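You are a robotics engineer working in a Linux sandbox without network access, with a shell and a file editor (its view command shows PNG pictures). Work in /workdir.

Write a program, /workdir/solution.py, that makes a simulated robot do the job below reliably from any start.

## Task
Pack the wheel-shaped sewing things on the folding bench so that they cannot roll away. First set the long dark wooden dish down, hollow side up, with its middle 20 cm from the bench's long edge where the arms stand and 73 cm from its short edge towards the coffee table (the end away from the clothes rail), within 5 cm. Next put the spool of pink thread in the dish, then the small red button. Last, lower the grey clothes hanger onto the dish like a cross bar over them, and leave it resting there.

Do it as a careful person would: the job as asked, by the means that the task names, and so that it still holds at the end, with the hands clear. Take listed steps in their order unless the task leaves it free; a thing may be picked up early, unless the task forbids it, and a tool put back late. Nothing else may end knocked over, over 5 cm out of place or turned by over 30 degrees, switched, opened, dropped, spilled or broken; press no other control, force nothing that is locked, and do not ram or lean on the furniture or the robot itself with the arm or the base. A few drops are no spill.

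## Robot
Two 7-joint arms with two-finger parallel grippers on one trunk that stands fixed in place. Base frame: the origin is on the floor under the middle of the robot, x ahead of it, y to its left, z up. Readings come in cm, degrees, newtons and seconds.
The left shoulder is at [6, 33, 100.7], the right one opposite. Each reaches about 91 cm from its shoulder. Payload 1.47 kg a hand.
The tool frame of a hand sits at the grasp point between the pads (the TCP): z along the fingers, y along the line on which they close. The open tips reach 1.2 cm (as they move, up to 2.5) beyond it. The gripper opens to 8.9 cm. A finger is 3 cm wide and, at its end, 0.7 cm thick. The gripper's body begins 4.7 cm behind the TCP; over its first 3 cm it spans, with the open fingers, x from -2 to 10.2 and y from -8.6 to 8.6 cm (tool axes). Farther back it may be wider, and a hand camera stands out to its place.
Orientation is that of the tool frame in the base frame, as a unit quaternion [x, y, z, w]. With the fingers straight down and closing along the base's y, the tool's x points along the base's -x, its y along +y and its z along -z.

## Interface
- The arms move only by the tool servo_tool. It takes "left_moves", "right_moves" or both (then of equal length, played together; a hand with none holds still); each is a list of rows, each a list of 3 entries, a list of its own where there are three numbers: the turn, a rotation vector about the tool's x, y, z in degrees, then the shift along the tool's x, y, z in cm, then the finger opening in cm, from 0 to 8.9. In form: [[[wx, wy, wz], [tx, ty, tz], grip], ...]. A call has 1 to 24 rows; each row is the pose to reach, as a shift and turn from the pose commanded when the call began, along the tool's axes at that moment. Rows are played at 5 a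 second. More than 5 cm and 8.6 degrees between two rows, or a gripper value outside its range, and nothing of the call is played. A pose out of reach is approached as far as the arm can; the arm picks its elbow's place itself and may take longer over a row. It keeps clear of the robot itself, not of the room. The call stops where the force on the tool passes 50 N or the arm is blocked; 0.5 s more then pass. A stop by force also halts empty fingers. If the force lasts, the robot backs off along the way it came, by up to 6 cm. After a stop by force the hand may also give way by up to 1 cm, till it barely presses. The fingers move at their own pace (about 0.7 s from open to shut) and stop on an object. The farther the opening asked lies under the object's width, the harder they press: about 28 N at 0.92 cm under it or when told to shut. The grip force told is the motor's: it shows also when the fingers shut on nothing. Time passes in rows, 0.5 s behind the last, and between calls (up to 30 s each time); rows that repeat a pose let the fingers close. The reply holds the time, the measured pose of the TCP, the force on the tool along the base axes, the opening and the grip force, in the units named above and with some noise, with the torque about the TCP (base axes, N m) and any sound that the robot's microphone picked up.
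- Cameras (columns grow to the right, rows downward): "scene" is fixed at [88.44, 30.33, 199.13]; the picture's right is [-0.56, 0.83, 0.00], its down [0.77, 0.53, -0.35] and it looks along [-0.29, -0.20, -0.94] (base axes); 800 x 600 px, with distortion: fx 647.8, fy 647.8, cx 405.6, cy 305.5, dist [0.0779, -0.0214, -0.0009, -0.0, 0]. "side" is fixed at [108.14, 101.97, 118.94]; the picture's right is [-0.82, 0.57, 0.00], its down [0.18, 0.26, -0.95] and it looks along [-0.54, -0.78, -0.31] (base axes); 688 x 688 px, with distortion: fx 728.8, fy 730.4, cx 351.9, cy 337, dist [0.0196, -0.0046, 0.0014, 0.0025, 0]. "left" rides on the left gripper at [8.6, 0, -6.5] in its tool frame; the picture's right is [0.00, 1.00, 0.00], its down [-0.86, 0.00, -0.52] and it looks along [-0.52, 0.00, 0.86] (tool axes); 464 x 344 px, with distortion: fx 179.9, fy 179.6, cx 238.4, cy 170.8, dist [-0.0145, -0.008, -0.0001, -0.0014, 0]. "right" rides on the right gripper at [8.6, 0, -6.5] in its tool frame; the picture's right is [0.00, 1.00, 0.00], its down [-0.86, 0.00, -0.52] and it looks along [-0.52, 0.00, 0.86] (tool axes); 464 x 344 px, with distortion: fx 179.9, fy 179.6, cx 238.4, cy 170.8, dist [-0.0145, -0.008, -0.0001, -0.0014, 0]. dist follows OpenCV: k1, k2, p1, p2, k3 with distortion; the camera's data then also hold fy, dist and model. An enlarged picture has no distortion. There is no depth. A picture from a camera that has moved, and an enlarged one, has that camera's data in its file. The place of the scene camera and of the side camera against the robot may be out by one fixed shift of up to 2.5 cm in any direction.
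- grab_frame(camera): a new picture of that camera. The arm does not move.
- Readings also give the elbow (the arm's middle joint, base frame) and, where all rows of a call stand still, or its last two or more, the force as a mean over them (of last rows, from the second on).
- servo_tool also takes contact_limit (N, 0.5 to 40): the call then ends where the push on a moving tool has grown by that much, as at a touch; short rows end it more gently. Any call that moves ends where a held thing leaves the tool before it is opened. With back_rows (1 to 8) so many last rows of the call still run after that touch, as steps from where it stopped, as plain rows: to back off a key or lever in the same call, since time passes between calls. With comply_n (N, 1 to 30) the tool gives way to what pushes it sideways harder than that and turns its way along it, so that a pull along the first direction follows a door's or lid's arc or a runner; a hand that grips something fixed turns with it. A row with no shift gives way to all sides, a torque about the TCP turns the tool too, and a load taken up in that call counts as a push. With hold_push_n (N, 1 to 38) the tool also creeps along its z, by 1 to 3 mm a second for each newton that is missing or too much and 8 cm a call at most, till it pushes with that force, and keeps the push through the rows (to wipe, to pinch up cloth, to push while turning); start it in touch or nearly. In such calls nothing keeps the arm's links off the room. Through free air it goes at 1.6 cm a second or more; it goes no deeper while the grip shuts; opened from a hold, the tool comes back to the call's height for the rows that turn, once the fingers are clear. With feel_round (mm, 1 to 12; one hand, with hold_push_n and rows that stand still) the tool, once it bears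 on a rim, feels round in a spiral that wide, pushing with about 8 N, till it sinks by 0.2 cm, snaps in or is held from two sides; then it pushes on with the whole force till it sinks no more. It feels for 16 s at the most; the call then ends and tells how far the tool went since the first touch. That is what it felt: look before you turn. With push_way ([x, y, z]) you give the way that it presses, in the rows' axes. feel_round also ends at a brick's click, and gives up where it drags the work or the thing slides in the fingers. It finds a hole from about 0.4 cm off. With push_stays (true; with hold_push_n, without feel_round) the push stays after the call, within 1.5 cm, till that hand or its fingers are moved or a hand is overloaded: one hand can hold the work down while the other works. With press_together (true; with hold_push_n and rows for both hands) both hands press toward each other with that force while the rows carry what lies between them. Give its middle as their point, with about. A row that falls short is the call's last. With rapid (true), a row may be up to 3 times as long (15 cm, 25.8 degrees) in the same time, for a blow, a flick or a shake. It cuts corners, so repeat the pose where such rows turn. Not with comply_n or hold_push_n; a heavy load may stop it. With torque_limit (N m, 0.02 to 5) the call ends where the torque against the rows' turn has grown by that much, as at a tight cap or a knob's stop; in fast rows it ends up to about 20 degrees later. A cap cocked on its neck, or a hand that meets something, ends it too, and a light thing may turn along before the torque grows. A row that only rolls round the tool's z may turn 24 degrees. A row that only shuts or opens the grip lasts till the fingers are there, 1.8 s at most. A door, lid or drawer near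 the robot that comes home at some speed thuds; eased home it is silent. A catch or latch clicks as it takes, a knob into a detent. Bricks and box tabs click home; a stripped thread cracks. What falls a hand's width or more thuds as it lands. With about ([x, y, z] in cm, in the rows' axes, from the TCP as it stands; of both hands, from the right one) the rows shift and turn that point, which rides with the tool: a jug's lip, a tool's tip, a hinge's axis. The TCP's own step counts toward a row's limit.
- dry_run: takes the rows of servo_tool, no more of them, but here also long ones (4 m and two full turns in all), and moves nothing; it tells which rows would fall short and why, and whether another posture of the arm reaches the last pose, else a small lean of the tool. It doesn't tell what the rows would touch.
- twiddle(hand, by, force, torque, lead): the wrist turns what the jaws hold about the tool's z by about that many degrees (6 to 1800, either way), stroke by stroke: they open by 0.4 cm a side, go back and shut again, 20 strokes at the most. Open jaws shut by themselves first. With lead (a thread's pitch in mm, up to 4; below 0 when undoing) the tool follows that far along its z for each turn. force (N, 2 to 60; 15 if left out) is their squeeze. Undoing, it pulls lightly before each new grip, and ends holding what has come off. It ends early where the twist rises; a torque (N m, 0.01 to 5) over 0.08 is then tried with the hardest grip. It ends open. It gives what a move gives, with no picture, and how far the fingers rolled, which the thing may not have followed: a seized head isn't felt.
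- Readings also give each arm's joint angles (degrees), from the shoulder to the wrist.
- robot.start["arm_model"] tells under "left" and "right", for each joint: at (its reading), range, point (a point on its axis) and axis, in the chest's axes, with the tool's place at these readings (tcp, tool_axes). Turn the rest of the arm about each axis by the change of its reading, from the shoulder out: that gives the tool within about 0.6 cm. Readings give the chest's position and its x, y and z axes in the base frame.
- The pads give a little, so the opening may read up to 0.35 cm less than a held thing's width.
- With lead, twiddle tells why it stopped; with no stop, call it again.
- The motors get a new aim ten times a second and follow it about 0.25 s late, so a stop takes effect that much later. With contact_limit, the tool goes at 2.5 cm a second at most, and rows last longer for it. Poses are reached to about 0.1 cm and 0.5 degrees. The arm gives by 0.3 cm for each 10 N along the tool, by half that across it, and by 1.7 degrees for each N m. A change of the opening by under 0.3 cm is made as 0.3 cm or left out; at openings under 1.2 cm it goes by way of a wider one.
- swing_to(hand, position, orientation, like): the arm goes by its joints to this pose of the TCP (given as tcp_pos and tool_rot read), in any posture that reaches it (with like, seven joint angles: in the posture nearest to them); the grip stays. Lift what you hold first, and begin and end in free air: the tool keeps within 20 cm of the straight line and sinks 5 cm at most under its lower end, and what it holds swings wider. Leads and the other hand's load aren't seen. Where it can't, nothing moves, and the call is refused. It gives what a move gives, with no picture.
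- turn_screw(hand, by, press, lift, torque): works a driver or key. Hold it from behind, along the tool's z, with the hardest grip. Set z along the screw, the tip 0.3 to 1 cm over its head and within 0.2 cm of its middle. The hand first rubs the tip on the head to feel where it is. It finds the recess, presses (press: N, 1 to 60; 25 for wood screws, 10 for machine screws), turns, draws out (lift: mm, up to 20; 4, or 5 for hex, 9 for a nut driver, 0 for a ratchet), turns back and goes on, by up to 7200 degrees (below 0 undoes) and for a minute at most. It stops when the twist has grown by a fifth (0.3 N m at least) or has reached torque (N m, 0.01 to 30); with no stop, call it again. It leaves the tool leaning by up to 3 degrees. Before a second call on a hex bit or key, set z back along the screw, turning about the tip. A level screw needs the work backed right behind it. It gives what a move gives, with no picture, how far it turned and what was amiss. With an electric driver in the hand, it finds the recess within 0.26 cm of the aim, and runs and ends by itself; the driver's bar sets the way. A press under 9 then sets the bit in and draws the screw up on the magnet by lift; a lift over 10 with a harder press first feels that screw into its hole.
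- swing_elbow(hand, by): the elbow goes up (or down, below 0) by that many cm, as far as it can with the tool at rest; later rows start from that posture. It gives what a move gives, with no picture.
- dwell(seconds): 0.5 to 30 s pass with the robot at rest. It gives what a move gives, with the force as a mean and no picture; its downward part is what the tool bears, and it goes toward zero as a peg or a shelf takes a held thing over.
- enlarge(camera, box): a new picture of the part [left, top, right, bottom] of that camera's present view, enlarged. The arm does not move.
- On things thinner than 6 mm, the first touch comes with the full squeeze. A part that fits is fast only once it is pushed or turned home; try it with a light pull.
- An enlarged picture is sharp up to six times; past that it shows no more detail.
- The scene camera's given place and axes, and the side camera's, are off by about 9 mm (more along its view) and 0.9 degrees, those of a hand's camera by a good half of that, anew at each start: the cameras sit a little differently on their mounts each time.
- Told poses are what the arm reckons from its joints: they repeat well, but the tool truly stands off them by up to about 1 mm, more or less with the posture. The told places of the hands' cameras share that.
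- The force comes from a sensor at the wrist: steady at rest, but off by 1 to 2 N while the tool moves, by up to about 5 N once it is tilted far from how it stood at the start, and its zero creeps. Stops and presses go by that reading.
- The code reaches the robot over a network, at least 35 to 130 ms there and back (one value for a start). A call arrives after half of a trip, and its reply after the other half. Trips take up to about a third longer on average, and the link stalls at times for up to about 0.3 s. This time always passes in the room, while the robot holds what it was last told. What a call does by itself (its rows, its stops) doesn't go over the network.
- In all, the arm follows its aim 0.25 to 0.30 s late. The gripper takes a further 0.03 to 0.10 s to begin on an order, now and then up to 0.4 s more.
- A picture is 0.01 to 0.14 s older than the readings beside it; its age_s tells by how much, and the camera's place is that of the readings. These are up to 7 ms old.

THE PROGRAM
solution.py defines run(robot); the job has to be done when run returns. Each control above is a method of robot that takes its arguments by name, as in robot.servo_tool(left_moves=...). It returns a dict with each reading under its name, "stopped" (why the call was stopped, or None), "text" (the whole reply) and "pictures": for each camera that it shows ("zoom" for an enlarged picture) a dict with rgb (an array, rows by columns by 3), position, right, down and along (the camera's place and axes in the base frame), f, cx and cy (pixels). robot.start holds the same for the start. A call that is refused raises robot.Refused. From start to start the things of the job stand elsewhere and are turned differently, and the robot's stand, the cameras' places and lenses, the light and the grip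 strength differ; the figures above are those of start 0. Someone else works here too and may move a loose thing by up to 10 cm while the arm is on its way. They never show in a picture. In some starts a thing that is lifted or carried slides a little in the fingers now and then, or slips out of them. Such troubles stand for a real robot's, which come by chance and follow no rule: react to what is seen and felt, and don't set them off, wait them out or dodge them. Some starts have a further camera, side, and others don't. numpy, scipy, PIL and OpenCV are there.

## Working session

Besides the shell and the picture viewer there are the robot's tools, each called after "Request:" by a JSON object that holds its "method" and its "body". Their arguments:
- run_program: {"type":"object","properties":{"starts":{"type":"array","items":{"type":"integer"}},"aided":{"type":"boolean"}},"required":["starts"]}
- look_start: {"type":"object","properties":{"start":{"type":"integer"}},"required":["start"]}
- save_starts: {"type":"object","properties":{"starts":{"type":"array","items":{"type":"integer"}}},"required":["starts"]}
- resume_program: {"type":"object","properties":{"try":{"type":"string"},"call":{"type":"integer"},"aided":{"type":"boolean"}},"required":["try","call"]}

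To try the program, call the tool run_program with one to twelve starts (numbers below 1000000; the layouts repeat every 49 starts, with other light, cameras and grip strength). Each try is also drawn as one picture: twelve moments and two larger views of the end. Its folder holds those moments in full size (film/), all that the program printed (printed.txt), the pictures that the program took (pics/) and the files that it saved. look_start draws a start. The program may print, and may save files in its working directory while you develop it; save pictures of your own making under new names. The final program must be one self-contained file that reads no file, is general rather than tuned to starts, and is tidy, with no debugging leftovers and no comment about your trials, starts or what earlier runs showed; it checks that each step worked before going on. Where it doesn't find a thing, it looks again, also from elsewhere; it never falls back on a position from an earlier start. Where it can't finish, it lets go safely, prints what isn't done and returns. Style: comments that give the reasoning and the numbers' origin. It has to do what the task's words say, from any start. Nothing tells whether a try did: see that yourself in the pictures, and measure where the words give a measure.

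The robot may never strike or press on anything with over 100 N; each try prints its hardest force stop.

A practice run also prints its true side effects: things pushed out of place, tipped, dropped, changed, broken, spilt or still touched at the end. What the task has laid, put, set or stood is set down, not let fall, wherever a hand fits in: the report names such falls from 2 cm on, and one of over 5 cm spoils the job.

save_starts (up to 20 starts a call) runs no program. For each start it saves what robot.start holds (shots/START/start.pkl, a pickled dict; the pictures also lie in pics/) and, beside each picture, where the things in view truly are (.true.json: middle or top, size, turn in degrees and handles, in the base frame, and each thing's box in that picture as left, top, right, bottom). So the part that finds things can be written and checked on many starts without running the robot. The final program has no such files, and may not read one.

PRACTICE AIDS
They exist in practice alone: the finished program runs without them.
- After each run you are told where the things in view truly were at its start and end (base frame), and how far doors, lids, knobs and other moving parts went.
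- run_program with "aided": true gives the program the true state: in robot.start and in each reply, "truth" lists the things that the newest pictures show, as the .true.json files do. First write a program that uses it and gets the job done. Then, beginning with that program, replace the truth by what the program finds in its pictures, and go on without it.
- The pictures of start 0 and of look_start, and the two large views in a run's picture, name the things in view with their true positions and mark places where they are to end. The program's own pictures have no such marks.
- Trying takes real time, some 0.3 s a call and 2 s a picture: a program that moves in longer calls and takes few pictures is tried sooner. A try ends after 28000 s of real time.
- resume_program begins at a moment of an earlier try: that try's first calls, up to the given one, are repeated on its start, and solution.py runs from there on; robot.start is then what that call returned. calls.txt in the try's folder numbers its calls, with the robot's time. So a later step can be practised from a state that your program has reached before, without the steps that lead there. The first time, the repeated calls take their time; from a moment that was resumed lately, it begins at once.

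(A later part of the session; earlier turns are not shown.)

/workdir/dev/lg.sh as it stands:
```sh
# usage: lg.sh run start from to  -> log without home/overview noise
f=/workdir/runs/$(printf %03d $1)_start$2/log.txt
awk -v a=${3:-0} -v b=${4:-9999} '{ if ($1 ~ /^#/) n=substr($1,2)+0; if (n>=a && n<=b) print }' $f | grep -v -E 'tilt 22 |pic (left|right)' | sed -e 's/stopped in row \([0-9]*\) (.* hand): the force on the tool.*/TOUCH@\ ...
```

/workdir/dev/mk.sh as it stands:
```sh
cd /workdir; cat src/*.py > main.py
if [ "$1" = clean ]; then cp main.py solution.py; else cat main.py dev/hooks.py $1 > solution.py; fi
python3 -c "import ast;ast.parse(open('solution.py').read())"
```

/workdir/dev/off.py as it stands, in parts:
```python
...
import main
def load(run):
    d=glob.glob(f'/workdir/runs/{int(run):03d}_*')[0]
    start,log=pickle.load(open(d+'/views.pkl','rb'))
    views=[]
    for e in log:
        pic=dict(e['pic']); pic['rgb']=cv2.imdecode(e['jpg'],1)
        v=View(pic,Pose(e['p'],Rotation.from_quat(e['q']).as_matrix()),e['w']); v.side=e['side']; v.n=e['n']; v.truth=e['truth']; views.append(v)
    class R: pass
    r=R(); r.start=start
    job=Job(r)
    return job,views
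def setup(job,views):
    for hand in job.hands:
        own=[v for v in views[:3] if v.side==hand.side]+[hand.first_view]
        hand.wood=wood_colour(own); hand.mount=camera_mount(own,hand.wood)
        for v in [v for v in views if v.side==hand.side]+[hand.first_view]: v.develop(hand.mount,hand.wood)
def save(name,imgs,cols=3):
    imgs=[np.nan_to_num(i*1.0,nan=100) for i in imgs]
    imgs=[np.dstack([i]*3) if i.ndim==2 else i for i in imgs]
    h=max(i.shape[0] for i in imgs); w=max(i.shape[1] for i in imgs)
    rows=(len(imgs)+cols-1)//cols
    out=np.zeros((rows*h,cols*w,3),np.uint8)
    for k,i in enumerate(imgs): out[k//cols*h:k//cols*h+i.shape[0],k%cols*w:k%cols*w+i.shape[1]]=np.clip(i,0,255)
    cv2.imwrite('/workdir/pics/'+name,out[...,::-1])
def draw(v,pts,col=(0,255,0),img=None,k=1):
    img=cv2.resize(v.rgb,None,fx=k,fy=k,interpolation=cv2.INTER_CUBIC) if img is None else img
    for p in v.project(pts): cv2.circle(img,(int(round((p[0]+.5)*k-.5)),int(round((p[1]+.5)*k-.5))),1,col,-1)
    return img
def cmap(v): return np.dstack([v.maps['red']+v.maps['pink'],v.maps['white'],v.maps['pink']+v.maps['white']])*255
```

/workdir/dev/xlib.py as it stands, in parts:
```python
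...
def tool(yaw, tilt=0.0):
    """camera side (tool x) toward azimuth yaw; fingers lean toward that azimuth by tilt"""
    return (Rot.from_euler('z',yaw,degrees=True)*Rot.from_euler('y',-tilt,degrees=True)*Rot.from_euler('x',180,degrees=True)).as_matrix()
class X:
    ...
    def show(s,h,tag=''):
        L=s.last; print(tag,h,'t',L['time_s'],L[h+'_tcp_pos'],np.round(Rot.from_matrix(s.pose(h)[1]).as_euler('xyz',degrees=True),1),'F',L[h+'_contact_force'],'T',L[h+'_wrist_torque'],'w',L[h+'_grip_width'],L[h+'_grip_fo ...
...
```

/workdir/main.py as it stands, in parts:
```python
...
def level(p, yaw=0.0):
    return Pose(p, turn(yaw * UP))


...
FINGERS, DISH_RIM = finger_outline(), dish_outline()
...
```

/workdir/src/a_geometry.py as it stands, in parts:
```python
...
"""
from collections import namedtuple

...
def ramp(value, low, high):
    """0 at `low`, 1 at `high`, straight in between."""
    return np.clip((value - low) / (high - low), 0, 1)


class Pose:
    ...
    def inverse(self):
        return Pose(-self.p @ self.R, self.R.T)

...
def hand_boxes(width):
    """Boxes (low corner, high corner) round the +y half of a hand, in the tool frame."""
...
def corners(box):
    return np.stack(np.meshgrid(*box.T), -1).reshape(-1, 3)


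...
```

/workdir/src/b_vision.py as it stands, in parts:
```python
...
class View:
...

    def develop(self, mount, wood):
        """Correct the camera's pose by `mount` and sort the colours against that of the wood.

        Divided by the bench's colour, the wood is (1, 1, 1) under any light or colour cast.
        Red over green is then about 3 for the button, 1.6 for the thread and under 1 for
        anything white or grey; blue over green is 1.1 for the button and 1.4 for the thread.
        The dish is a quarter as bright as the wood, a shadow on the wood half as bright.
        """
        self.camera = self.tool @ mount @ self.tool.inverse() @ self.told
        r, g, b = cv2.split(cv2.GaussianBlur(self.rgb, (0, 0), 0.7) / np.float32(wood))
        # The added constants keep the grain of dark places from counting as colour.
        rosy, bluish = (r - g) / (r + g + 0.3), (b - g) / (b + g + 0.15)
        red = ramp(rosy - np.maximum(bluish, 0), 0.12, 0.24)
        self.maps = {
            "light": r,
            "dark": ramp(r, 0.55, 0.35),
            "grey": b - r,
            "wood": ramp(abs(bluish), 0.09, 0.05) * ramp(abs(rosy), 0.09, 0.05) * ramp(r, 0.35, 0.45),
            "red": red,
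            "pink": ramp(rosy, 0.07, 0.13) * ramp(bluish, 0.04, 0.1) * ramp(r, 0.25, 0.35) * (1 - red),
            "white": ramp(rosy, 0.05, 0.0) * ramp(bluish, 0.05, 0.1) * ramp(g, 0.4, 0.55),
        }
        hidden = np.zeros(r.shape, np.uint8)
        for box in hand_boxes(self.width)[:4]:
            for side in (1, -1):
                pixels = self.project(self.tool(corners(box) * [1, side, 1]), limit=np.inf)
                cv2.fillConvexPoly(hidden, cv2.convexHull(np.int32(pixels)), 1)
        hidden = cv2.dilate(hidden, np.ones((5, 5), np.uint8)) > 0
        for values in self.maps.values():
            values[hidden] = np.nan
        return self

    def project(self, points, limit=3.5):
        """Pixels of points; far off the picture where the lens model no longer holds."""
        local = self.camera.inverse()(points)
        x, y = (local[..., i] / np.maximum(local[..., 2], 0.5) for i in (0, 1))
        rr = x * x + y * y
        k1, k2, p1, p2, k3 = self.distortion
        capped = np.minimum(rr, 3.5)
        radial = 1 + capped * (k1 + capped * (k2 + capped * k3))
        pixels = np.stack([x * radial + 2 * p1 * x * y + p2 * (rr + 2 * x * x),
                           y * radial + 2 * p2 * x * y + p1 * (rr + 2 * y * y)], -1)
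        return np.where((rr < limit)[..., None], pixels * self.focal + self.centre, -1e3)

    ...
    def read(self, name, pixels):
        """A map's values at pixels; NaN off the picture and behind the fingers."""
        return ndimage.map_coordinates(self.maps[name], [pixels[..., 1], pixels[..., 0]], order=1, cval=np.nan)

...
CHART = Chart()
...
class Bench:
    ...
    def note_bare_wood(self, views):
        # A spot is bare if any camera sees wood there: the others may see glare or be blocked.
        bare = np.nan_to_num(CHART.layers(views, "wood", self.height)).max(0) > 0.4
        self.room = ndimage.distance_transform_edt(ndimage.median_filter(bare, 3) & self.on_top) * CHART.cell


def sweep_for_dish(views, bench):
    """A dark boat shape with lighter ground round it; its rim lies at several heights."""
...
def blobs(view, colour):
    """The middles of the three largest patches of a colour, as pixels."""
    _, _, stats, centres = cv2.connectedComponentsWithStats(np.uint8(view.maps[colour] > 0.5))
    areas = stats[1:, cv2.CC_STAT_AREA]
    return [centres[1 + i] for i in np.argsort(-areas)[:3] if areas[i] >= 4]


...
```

```bash
cd /workdir && sh dev/lg.sh 10 3 88 165 | grep -v snap; echo; sh dev/lg.sh 10 6 42 54; sh dev/lg.sh 10 6 88 100
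```

```text
FOUND (1.5s)
  dish [68.44, 12.82, 76.08] yaw 81.4 | err [0.34, 0.12] z 80.6 yaw -99.0 tilt 0
  spool [53.4, 5.28, 78.23] yaw 0.0 sc 2.25 | err [0.4, 0.18] z 78.1 yaw 121.0 tilt 0
  button [56.16, -2.94, 76.28] yaw 0.0 sc 0.88 | err [0.36, 0.16] z 76.2 yaw 174.0 tilt 0
  hanger [54.61, -34.54, 76.43] yaw 89.7 tilt 0.0 flat True | err [0.41, 0.46] z 76.4 yaw -90.0 tilt 90
PLAN (0.1s) spool left cost 4 from [53.4, 5.28, 79.31] yaw 15 tilt 0 to [68.44, 12.82, 81.46] yaw -9 tilt 0 on True
   #90 t168.6 swing left [53.39, 5.24, 96.1] yaw 15 tilt 0 F[0.3, -0.4, 0.3] w8.89 q[42, 16, -14, 98, 4, 66, 42] 
  CHECK spool [53.16, 5.08, 78.23] yaw 0.0 sc 0.72 | err [0.16, -0.02] z 78.1 yaw 121.0 tilt 0 moved 0.3
   #92 t170.6 servo left [53.18, 5.14, 96.09] yaw 15 tilt 0 F[0.5, -0.5, 0.0] w4.6 q[42, 16, -14, 99, 4, 66, 43] 
   #93 t173.0 servo left [53.17, 5.12, 85.28] yaw 15 tilt 0 F[0.5, 0.0, 0.0] w4.6 q[41, 23, -12, 107, 6, 51, 42] 
  CHECK spool [53.1, 5.07, 78.23] yaw 0.0 sc 0.75 | err [0.1, -0.03] z 78.1 yaw 121.0 tilt 0 moved 0.06
   #95 t174.7 servo left [53.12, 5.05, 85.3] yaw 15 tilt 0 F[0.6, -0.3, 0.3] w4.6 q[42, 22, -12, 108, 5, 50, 42] 
   #96 t179.3 servo left [53.11, 5.06, 79.34] yaw 15 tilt 0 F[0.0, -0.5, 0.3] w4.6 q[40, 28, -11, 110, 8, 43, 40] 
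   #97 t181.3 servo left [53.11, 5.06, 79.35] yaw 15 tilt 0 F[0.2, -0.5, 0.2] w2.73 q[40, 28, -11, 110, 8, 43, 40] 
   #98 t183.0 servo left [53.18, 5.04, 80.37] yaw 15 tilt 0 F[0.1, -0.1, -0.3] w2.73 q[40, 27, -11, 109, 7, 44, 41] held [-0.06, -0.08, 1.27] tilt 0 
   #99 t186.2 servo left [68.45, 12.82, 83.47] yaw -9 tilt 0 F[0.2, -0.2, 0.2] w2.73 q[23, 45, -8, 74, 6, 61, 6] held [-0.44, 0.08, 3.17] tilt 4 
  AIM dish [68.41, 12.84, 76.08] yaw 82.3 | err [0.31, 0.14] z 80.6 yaw -99.0 tilt 0 grip change [0.0, 0.0]
   #102 t187.8 servo left [68.35, 12.76, 83.5] yaw -8 tilt 0 F[0.1, -0.2, 0.0] w2.73 q[23, 45, -8, 75, 6, 61, 7] held [-0.45, 0.01, 3.2] tilt 3 
   #103 t188.9 servo left [68.34, 12.78, 83.5] yaw -8 tilt 0 F[-0.1, -0.3, 0.5] w2.73 q[23, 44, -8, 75, 6, 61, 7] held [-0.44, 0.03, 3.2] tilt 3 TOUCH@3
Looking again: the spool met something on the way down.
   #104 t190.2 servo left [68.43, 12.82, 83.48] yaw -8 tilt 0 F[0.8, -0.6, 0.3] w2.73 q[23, 45, -8, 74, 6, 61, 7] TOUCH@4
   #105 t191.6 servo left [68.44, 12.84, 83.51] yaw -8 tilt 0 F[0.1, 0.4, 0.5] w4.64 q[23, 45, -8, 74, 6, 62, 7] 
   #106 t193.8 servo left [68.35, 12.83, 88.43] yaw -8 tilt 0 F[0.2, -0.1, 0.0] w4.64 q[23, 42, -8, 71, 6, 68, 7] 
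   #107 t195.6 servo left [68.31, 12.81, 96.1] yaw -8 tilt 0 F[0.1, 0.3, 0.0] w4.64 q[22, 40, -8, 60, 5, 80, 8] 
   #108 t197.1 servo left [68.32, 12.81, 96.1] yaw -8 tilt 0 F[0.2, 0.2, 0.0] w8.89 q[22, 40, -8, 60, 5, 80, 8] 
FOUND (2.0s)
  dish [68.45, 12.82, 76.08] yaw 81.4 | err [0.35, 0.12] z 80.6 yaw -99.0 tilt 0
  spool [68.54, 12.98, 80.33] yaw 0.0 ON sc 1.91 | err [0.54, 0.18] z 80.3 yaw 91.0 tilt 5
  button [56.16, -2.88, 76.28] yaw 0.0 sc 0.87 | err [0.36, 0.22] z 76.2 yaw 174.0 tilt 0
  hanger [54.61, -34.53, 76.43] yaw 89.7 tilt 0.0 flat True | err [0.41, 0.47] z 76.4 yaw -90.0 tilt 90
PLAN (0.2s) button left cost 34 from [56.16, -2.88, 78.53] yaw -165 tilt 0 to [67.7, 7.85, 81.09] yaw -99 tilt 0 on True
   #115 t210.8 swing left [56.2, -2.84, 96.12] yaw -165 tilt 0 F[0.1, -0.2, 0.0] w8.89 q[31, 30, 6, 78, -3, 73, -128] 
  CHECK button [56.0, -3.04, 76.28] yaw 0.0 sc 0.65 | err [0.2, 0.06] z 76.2 yaw 174.0 tilt 0 moved 0.23
   #117 t212.7 servo left [55.92, -3.02, 96.1] yaw -165 tilt 0 F[0.2, 0.1, 0.2] w3.67 q[31, 29, 6, 78, -3, 72, -127] 
   #118 t215.1 servo left [56.05, -3.07, 84.5] yaw -165 tilt 0 F[0.1, -0.2, 0.1] w3.67 q[30, 36, 7, 88, -5, 56, -126] 
  CHECK button [56.06, -2.95, 76.28] yaw 0.0 sc 0.67 | err [0.26, 0.15] z 76.2 yaw 174.0 tilt 0 moved 0.11
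   #120 t216.6 servo left [56.07, -2.88, 84.55] yaw -165 tilt 0 F[0.4, -0.2, 0.1] w3.67 q[30, 36, 7, 88, -5, 57, -127] 
   #121 t221.8 servo left [56.06, -2.88, 78.45] yaw -165 tilt 0 F[0.0, -0.1, 0.9] w3.67 q[32, 40, 5, 90, -5, 49, -126] TOUCH@23
   #122 t223.2 servo left [56.07, -2.88, 78.45] yaw -165 tilt 0 F[0.2, -0.2, 0.7] w3.67 q[32, 40, 5, 90, -5, 49, -126] 
   #123 t224.6 servo left [56.04, -2.98, 78.55] yaw -165 tilt 0 F[-0.3, -0.1, 0.7] w2.15 q[32, 40, 5, 90, -5, 49, -126] 
   #124 t226.9 servo left [56.09, -2.94, 83.03] yaw -165 tilt 0 F[0.2, -0.2, -0.3] w2.15 q[31, 36, 6, 89, -5, 54, -126] held [0.31, 0.02, 2.33] tilt 0 
   #125 t231.6 servo left [67.68, 7.85, 82.99] yaw -98 tilt 1 F[0.0, -0.2, -0.1] w2.15 q[26, 48, -6, 69, 5, 64, -79] held [0.18, 0.04, 2.39] tilt 0 
  AIM dish [68.74, 12.77, 76.08] yaw 80.9 | err [0.64, 0.07] z 80.6 yaw -99.0 tilt 0 grip change [0.0, 0.0]
   #128 t233.2 servo left [67.96, 7.78, 83.06] yaw -99 tilt 0 F[-0.3, -0.1, -0.2] w2.15 q[26, 48, -6, 70, 5, 63, -79] held [0.2, 0.04, 2.36] tilt 0 
      ~~ thread spool [68.0, 12.8, 80.3] yaw 91.0 tilt 5 -> [67.9, 12.8, 80.2] yaw 91.0 tilt 9
   #129 t235.6 servo left [67.96, 7.78, 81.71] yaw -99 tilt 0 F[0.0, -0.4, 1.0] w2.15 q[26, 49, -6, 70, 5, 61, -79] held [0.2, 0.04, 2.41] tilt 0 TOUCH@9
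      ~~ thread spool [67.9, 12.8, 80.2] yaw 91.0 tilt 9 -> [68.0, 12.7, 80.2] yaw 93.0 tilt 17
      ~~ button [67.9, 7.6, 79.3] yaw -120.0 tilt 0 -> [68.1, 7.8, 78.7] yaw -122.0 tilt 8
   #130 t236.8 servo left [67.96, 7.79, 81.72] yaw -99 tilt 1 F[-0.4, 0.3, 0.9] w3.16 q[26, 49, -6, 69, 5, 62, -79] 
   #131 t239.0 servo left [67.94, 7.78, 87.71] yaw -99 tilt 1 F[0.3, -0.3, 0.3] w3.16 q[26, 46, -6, 65, 4, 69, -78] 
   #132 t240.8 servo left [67.03, 8.22, 96.05] yaw -99 tilt 1 F[0.1, -0.2, 0.2] w3.16 q[26, 41, -6, 59, 3, 80, -78] 
   #133 t242.3 servo left [67.03, 8.21, 96.03] yaw -99 tilt 1 F[0.0, -0.3, 0.3] w8.89 q[26, 41, -6, 59, 3, 80, -78] 
FOUND (2.9s)
  dish [68.61, 12.67, 76.08] yaw 83.2 | err [0.31, -0.03] z 80.6 yaw -97.0 tilt 0
  spool [68.7, 13.01, 80.33] yaw 0.0 ON sc 1.80 | err [0.7, 0.31] z 80.2 yaw 93.0 tilt 17
  button [68.74, 8.2, 78.72] yaw 0.0 ON sc 1.03 | err [0.64, 0.4] z 78.7 yaw -122.0 tilt 9
  hanger [54.62, -34.57, 76.43] yaw 89.7 tilt 0.0 flat True | err [0.42, 0.43] z 76.4 yaw -90.0 tilt 90
PLAN (0.0s) hanger right cost 21 from [65.32, -43.62, 78.5] yaw 90 tilt 0 to [58.71, 5.65, 83.36] yaw -7 tilt 0 on True
   #140 t255.0 swing right [65.34, -43.62, 96.11] yaw 90 tilt 0 F[0.2, -0.5, -0.3] w8.89 q[-12, 26, 3, 83, -1, 71, -99] 
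  CHECK hanger [54.16, -34.57, 76.43] yaw 89.6 tilt 0.0 flat True | err [-0.04, 0.43] z 76.4 yaw -90.0 tilt 90 moved 0.48
   #142 t256.5 servo right [64.85, -43.67, 96.04] yaw 90 tilt 0 F[0.6, -0.4, -0.2] w2.61 q[-12, 26, 3, 84, -2, 71, -99] 
   #143 t259.0 servo right [64.84, -43.56, 84.46] yaw 90 tilt 0 F[0.4, -0.5, 0.0] w2.61 q[-13, 32, 3, 94, -2, 54, -99] 
  CHECK hanger [54.26, -34.62, 76.43] yaw 89.4 tilt 0.0 flat True | err [0.06, 0.38] z 76.4 yaw -90.0 tilt 90 moved 0.1
   #145 t260.5 servo right [64.86, -43.75, 84.46] yaw 89 tilt 0 F[0.0, -0.3, 0.0] w2.61 q[-13, 32, 3, 94, -2, 54, -98] 
   #146 t265.5 servo right [64.91, -43.77, 78.47] yaw 90 tilt 0 F[0.2, -0.4, 0.7] w2.61 q[-13, 37, 3, 96, -2, 47, -98] TOUCH@22
   #147 t267.0 servo right [64.92, -43.77, 78.47] yaw 90 tilt 0 F[0.0, -0.4, 0.3] w2.61 q[-13, 37, 3, 96, -2, 47, -99] 
   #148 t268.2 servo right [64.92, -43.77, 78.47] yaw 90 tilt 0 F[0.1, -0.5, 0.7] w0.7 q[-13, 37, 3, 96, -2, 47, -99] 
   #149 t271.6 servo right [64.97, -43.72, 87.53] yaw 90 tilt 0 F[0.2, -0.2, -0.2] w0.7 q[-13, 30, 4, 92, -2, 58, -99] held [8.76, -10.63, 2.1] tilt 90 
   #150 t277.0 servo right [59.84, -2.42, 88.74] yaw 9 tilt 0 F[0.2, -0.9, 0.2] w0.7 q[28, 33, 2, 84, -1, 63, 21] held [8.79, -10.3, 4.76] tilt 105 
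   #151 t278.8 servo right [58.56, 5.76, 86.38] yaw -6 tilt 0 F[0.4, -0.1, 0.3] w0.7 q[36, 42, 0, 74, 0, 64, 43] held [8.82, -10.46, 3.68] tilt 99 
  AIM dish [68.55, 13.05, 76.08] yaw 83.3 | err [0.25, 0.35] z 80.6 yaw -97.0 tilt 0 grip change [0.12, 9.0]
   #154 t281.2 servo right [58.67, 6.01, 86.41] yaw -7 tilt 9 F[0.0, -0.4, -0.3] w0.7 q[32, 37, 4, 84, 6, 53, 39] held [8.79, -10.46, 3.66] tilt 90 
   #155 t285.7 servo right [58.72, 6.05, 82.96] yaw -7 tilt 9 F[0.3, -0.1, 0.2] w0.7 q[32, 40, 4, 85, 6, 50, 39] held [8.76, -10.56, 3.33] tilt 89 TOUCH@20
   #156 t286.9 servo right [58.72, 6.05, 82.96] yaw -7 tilt 9 F[-0.1, -0.2, 0.1] w2.07 q[32, 40, 4, 85, 6, 50, 39] 
   #157 t289.1 servo right [58.67, 6.09, 88.99] yaw -7 tilt 9 F[0.0, -0.3, -0.1] w2.07 q[32, 36, 4, 81, 5, 57, 40] 
   #158 t291.0 servo right [58.6, 6.06, 96.09] yaw -7 tilt 9 F[0.1, -0.5, 0.1] w2.07 q[32, 33, 4, 74, 5, 67, 40] 
   #159 t292.6 servo right [58.61, 6.06, 96.07] yaw -7 tilt 9 F[0.1, -0.4, 0.0] w8.89 q[32, 33, 4, 74, 5, 67, 40] 
FOUND (3.5s)
  dish [68.62, 12.73, 76.08] yaw 83.2 | err [0.32, 0.03] z 80.6 yaw -97.0 tilt 0
  spool [68.71, 13.19, 80.33] yaw 0.0 ON sc 1.78 | err [0.71, 0.29] z 80.2 yaw 81.0 tilt 16
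  button [68.2, 7.94, 78.75] yaw 0.0 ON sc 0.57 | err [0.1, 0.14] z 78.7 yaw -122.0 tilt 9
  hanger [69.15, 15.9, 81.61] yaw -7.3 tilt 0.6 flat False ON | err [0.35, 0.1] z 81.3 yaw 173.0 tilt 89
Done.

   #42 t79.3 swing left [61.51, 53.92, 99.78] yaw -0 tilt 25 F[-0.4, -0.3, 0.0] w8.88 q[-16, 8, -8, 111, 17, 40, -35] 
    snap 102 met 0.93 shift [0.46, 0.27]
  CHECK dish [67.47, 53.45, 76.1] yaw 94.8 | err [0.27, -0.45] z 80.6 yaw 95.0 tilt 0 moved 0.43
   #44 t81.7 swing left [57.49, 52.56, 96.12] yaw -85 tilt 60 F[0.0, -0.5, -0.1] w8.88 q[-73, 12, 37, 143, -45, -33, -74] 
    snap 102 met 0.97 shift [1.1, 0.65]
  CHECK dish [67.37, 54.55, 76.1] yaw 94.1 | err [0.17, 0.65] z 80.6 yaw 95.0 tilt 0 moved 1.17
   #46 t83.3 servo left [57.56, 53.84, 96.05] yaw -86 tilt 60 F[-0.1, -0.5, -0.1] w2.69 q[-74, 14, 37, 140, -50, -33, -72] 
   #47 t86.0 servo left [57.52, 53.91, 82.47] yaw -86 tilt 60 F[0.0, -0.5, 0.0] w2.69 q[-58, 38, 24, 140, -28, -48, -103] 
   #49 t87.6 servo left [57.49, 53.77, 82.37] yaw -86 tilt 60 F[-0.1, -0.4, 0.2] w2.69 q[-58, 38, 24, 140, -28, -49, -103] 
   #50 t91.6 servo left [61.8, 54.16, 79.89] yaw -86 tilt 60 F[-0.2, -0.5, 0.0] w2.69 q[-53, 46, 23, 130, -25, -47, -104] 
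      ~~ wooden dish [67.2, 53.9, 80.6] yaw 95.0 tilt 0 -> [67.4, 54.0, 80.9] yaw 96.0 tilt 2
   #51 t93.5 servo left [61.79, 54.21, 80.01] yaw -86 tilt 61 F[-0.4, -0.8, 2.0] w1.03 q[-53, 46, 23, 130, -25, -48, -104] 
   #52 t96.3 servo left [61.77, 54.27, 83.4] yaw -86 tilt 73 F[-0.1, -0.4, -2.8] w1.01 q[-56, 51, 25, 130, -29, -61, -106] held [0.52, -3.01, 5.16] tilt 3 
      ~~ thread spool [62.0, 15.0, 78.1] yaw -159.0 tilt 0 -> [62.6, 14.7, 78.1] yaw -157.0 tilt 0
   #53 t101.8 servo left [66.52, 10.36, 84.01] yaw -90 tilt 73 F[-0.4, -0.3, -3.2] w1.01 q[0, 64, 44, 109, 30, -78, -132] held [0.48, -3.07, 5.31] tilt 2 
   #54 t103.0 servo left [66.93, 7.6, 83.36] yaw -90 tilt 73 F[-0.2, -0.5, -2.9] w1.01 q[5, 66, 43, 104, 31, -77, -133] held [0.47, -3.1, 5.3] tilt 2 
    snap 102 met 0.91 shift [0.31, 0.68]
    snap 108 met 0.95 shift [0.19, 0.29]
FOUND (1.5s)
  dish [72.8, 7.4, 76.1] yaw 93.7 | err [0.3, 0.1] z 80.6 yaw 94.0 tilt 0
  spool [73.05, 7.45, 80.35] yaw 0.0 ON sc 1.90 | err [0.45, 0.15] z 80.3 yaw -166.0 tilt 4
  button [62.32, 2.45, 76.3] yaw 0.0 sc 1.07 | err [0.32, 0.05] z 76.2 yaw 87.0 tilt 0
  hanger [59.43, -39.52, 76.45] yaw 89.7 tilt 0.0 flat True | err [0.23, 0.48] z 76.4 yaw -90.0 tilt 90
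PLAN (0.2s) button right cost 39 from [62.32, 2.45, 78.55] yaw 0 tilt 0 to [72.79, 1.55, 81.3] yaw 64 tilt 20 on True
   #91 t170.7 swing right [62.36, 2.54, 96.06] yaw 0 tilt 0 F[0.4, -0.4, 0.0] w8.83 q[33, 43, -1, 56, 0, 81, 32] 
Looking again: the button is no longer where it was.
    snap 102 met 0.94 shift [0.34, 0.65]
    snap 108 met 0.94 shift [0.17, 0.17]
FOUND (1.5s)
  dish [72.81, 7.36, 76.1] yaw 93.7 | err [0.31, 0.06] z 80.6 yaw 94.0 tilt 0
  spool [72.99, 7.45, 80.35] yaw 0.0 ON sc 1.90 | err [0.39, 0.15] z 80.3 yaw -166.0 tilt 4
  button [62.35, 2.41, 76.3] yaw 0.0 sc 1.12 | err [0.35, 0.01] z 76.2 yaw 87.0 tilt 0
  hanger [59.42, -39.51, 76.45] yaw 89.8 tilt 0.0 flat True | err [0.22, 0.49] z 76.4 yaw -90.0 tilt 90
PLAN (0.2s) button right cost 40 from [62.35, 2.41, 78.55] yaw 0 tilt 0 to [72.79, 1.56, 81.29] yaw 64 tilt 20 on True
   #99 t184.3 swing right [62.38, 2.29, 96.19] yaw -0 tilt 0 F[0.7, -0.3, -0.2] w8.83 q[33, 43, -1, 56, 1, 81, 32] 
Looking again: the button is no longer where it was.
```

```bash
cd /workdir && ls runs/010_start3 runs/010_start3/film; python3 - <<'E'
import sys; sys.path.insert(0,'/workdir/dev')
from off import *
ims=[]
job,views=load('10') if 0 else (None,None)
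E
sed -i "s/def load(run):/def load(run,s='*'):/; s/{int(run):03d}_\*/{int(run):03d}_start{s}/" dev/off.py
python3 - <<'E'
import sys; sys.path.insert(0,'/workdir/dev')
from off import *
job,views=load(10,0); setup(job,views); V={v.n:v for v in views}
d=level((65.6,50.9,76),90); d2=level((69.3,44.7,76),102)
ims=[draw(V[82],d(DISH_RIM.points)),draw(V[85],d(DISH_RIM.points)),draw(V[103],d2(DISH_RIM.points))]
job,views=load(10,6); setup(job,views); V={v.n:v for v in views}
print(sorted(V))
ims+=[V[92].rgb,cmap(V[92]),V[45].rgb]
job,views=load(10,3); setup(job,views); V={v.n:v for v in views}
ims+=[V[100].rgb,V[126].rgb,V[152].rgb]
save('o.png',ims)
E
```

```text
runs/010_start3:
calls.txt
film
film.png
log.txt
pics
printed.txt
solution.py
views.pkl

runs/010_start3/film:
00_0s.png
01_19s.png
02_37s.png
03_60s.png
04_78s.png
05_99s.png
06_129s.png
07_154s.png
08_183s.png
09_217s.png
10_259s.png
11_300s.png
[3, 4, 6, 15, 16, 18, 21, 24, 37, 38, 40, 43, 45, 48, 62, 63, 65, 68, 71, 77, 78, 86, 87, 89, 92, 94, 95, 97, 100, 102, 103, 105, 108, 110, 111, 113, 116, 118, 119, 121, 124, 127, 134, 135, 143, 144, 146, 149, 152, 160, 161, 169, 170, 172]
```

View /workdir/pics/o.png

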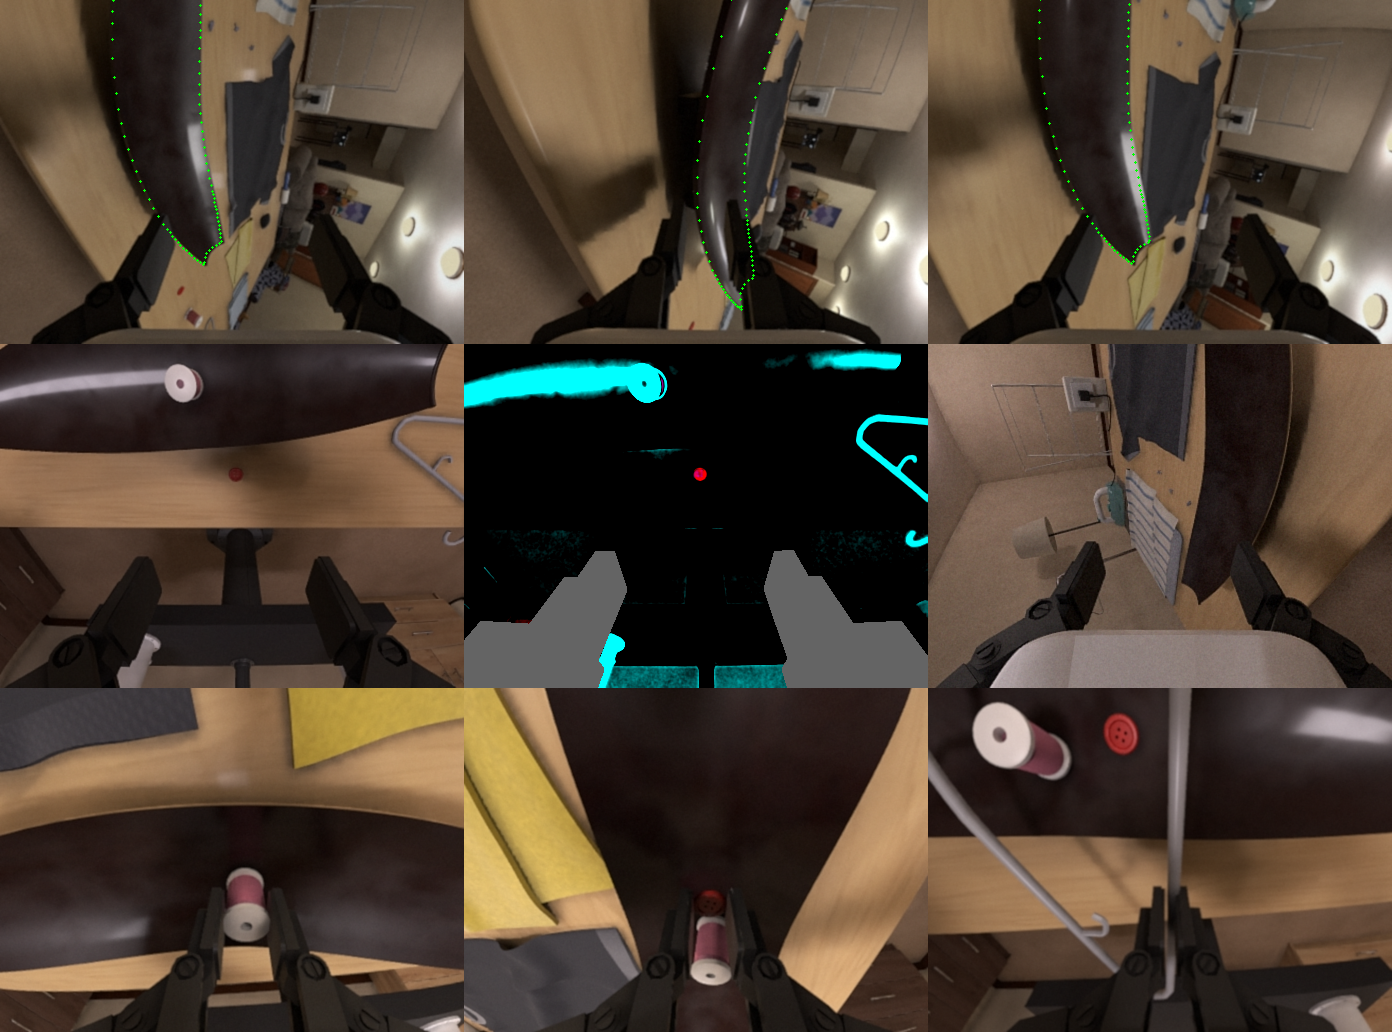

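View /workdir/runs/010_start3/film.png

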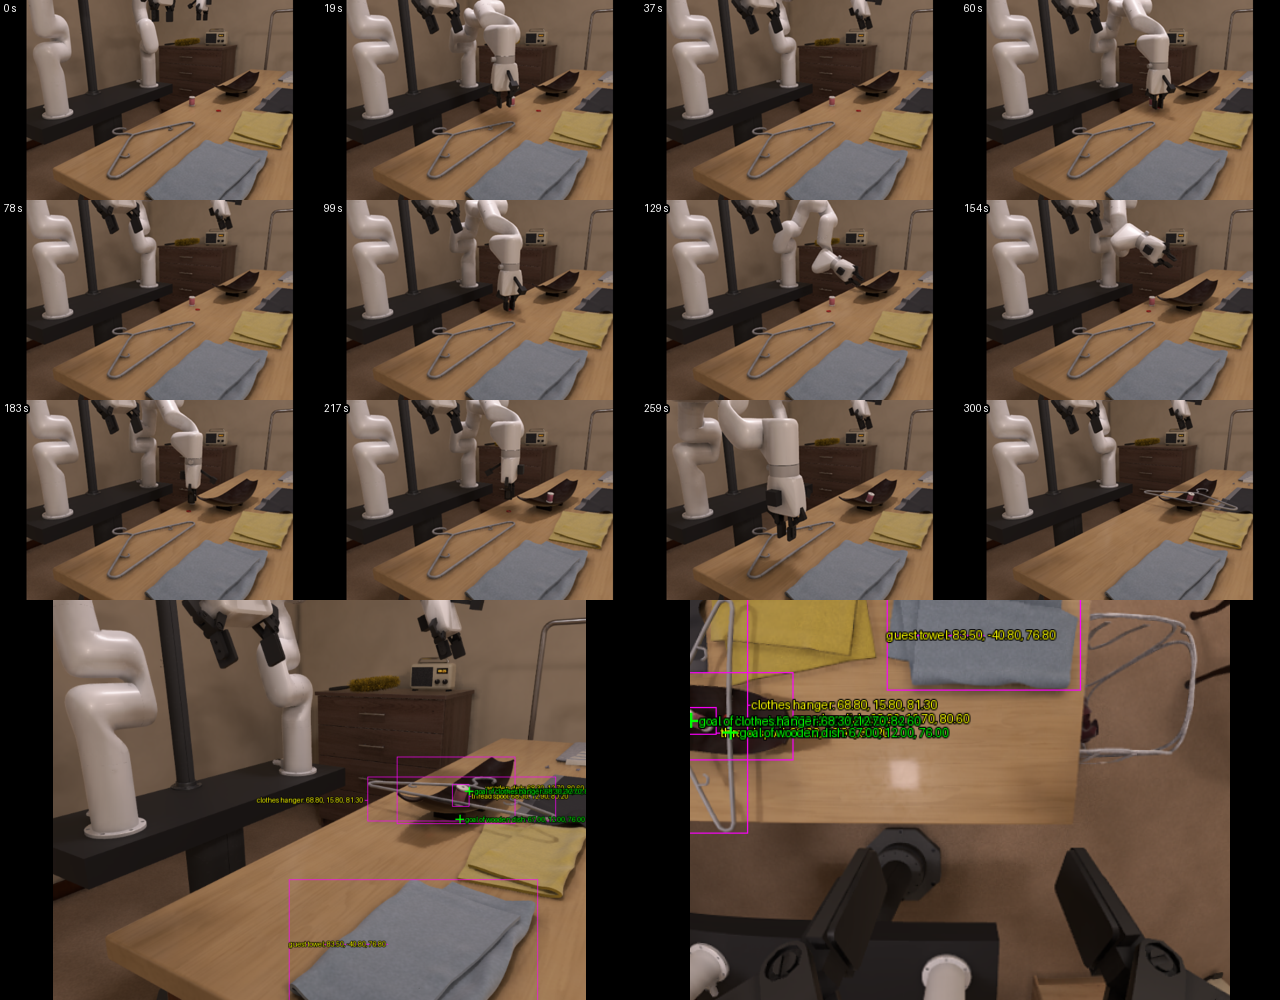

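```bash
cd /workdir && python3 - <<'E'
s=open('src/b_vision.py').read()
a=s.index('    def develop(self'); b=s.index('    def project(self')
s=s[:a]+'''    def develop(self, mount, wood):
        """Correct the camera's pose by `mount` and sort the colours against that of the wood.

        Divided by the bench's colour, the wood is (1, 1, 1) under any light or colour cast.
        Red over green is then about 3 for the button, 1.6 for the thread and under 1 for
        anything white or grey; blue over green is 1.1 for the button and 1.4 for the thread.
        The dish is a quarter as bright as the wood, a shadow on the wood half as bright.
        """
        self.camera = self.tool @ mount @ self.tool.inverse() @ self.told
        r, g, b = cv2.split(cv2.GaussianBlur(self.rgb, (0, 0), 0.7) / np.float32(wood))
        # The added constants keep the grain of dark places from counting as colour.
        rosy, bluish = (r - g) / (r + g + 0.3), (b - g) / (b + g + 0.15)
        # A coloured patch ends at half its own peak, so that glare does not change its size.
        peak = np.maximum(cv2.dilate(rosy, np.ones((5, 5), np.uint8)), 0.01)
        coloured = ramp(rosy / peak, 0.35, 0.65) * ramp(peak, 0.07, 0.12) * ramp(r, 0.25, 0.35)
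        deep_red = ramp(peak - np.maximum(bluish, 0), 0.12, 0.24)
        self.maps = {
            "light": r,
            "dark": ramp(r, 0.55, 0.35),
            "grey": b - r,
            "wood": ramp(abs(bluish), 0.09, 0.05) * ramp(abs(rosy), 0.09, 0.05) * ramp(r, 0.35, 0.45),
            "red": coloured * (0.7 + 0.3 * deep_red),
            "pink": coloured * (1 - 0.6 * deep_red),
            "white": ramp(rosy, 0.05, 0.0) * ramp(bluish, 0.05, 0.1) * ramp(g, 0.4, 0.55),
        }
        fingers = [self.tool(corners(box) * [1, side, 1]) for box in hand_boxes(self.width)[:4] for side in (1, -1)]
        self.maps = self.without(fingers).maps
        return self

    def without(self, bodies):
        """A copy that is blind where the bodies, each a set of points, show."""
        hidden = np.zeros(self.rgb.shape[:2], np.uint8)
        for points in bodies:
            cv2.fillConvexPoly(hidden, cv2.convexHull(np.int32(np.rint(self.project(points, limit=np.inf)))), 1)
        hidden = cv2.dilate(hidden, np.ones((5, 5), np.uint8)) > 0
        view = copy.copy(self)
        view.maps = {name: np.where(hidden, np.nan, values) for name, values in self.maps.items()}
        return view

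'''+s[b:]
s=s.replace('''        self.room = ndimage.distance_transform_edt(ndimage.median_filter(bare, 3) & self.on_top) * CHART.cell
''','''        self.room = ndimage.distance_transform_edt(ndimage.median_filter(bare, 3) & self.on_top) * CHART.cell
        # What is wider than 4 cm is laundry or the dish, not one of the small or thin things.
        self.covered = ndimage.binary_opening(~bare, np.ones((9, 9))) & self.on_top
''')
s=s.replace('''"""The middles of the three largest patches''','''"""The middles of the four largest patches''').replace("np.argsort(-areas)[:3]","np.argsort(-areas)[:4]")
open('src/b_vision.py','w').write(s)
s=open('src/a_geometry.py').read()
s=s.replace("from collections import namedtuple","import copy\nfrom collections import namedtuple")
open('src/a_geometry.py','w').write(s)
E
sh dev/mk.sh
python3 - <<'E'
import sys; sys.path.insert(0,'/workdir/dev')
from off import *
ims=[]
def cm(v): return np.dstack([v.maps['red'],v.maps['white']*.5,v.maps['pink']])*255
job,views=load(10,6); setup(job,views); V={v.n:v for v in views}
ims+=[cm(V[92]),cm(V[6]),cm(V[172])]
job,views=load(10,3); setup(job,views); V={v.n:v for v in views}
ims+=[cm(V[100]),cm(V[163]),cm(V[160])]
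job,views=load(10,0); setup(job,views); V={v.n:v for v in views}
ims+=[cm(V[6]),cm(V[3]),cm(V[24])]
save('o.png',ims)
E
```

```text
Traceback (most recent call last):
  File "<stdin>", line 8, in <module>
KeyError: 163
```

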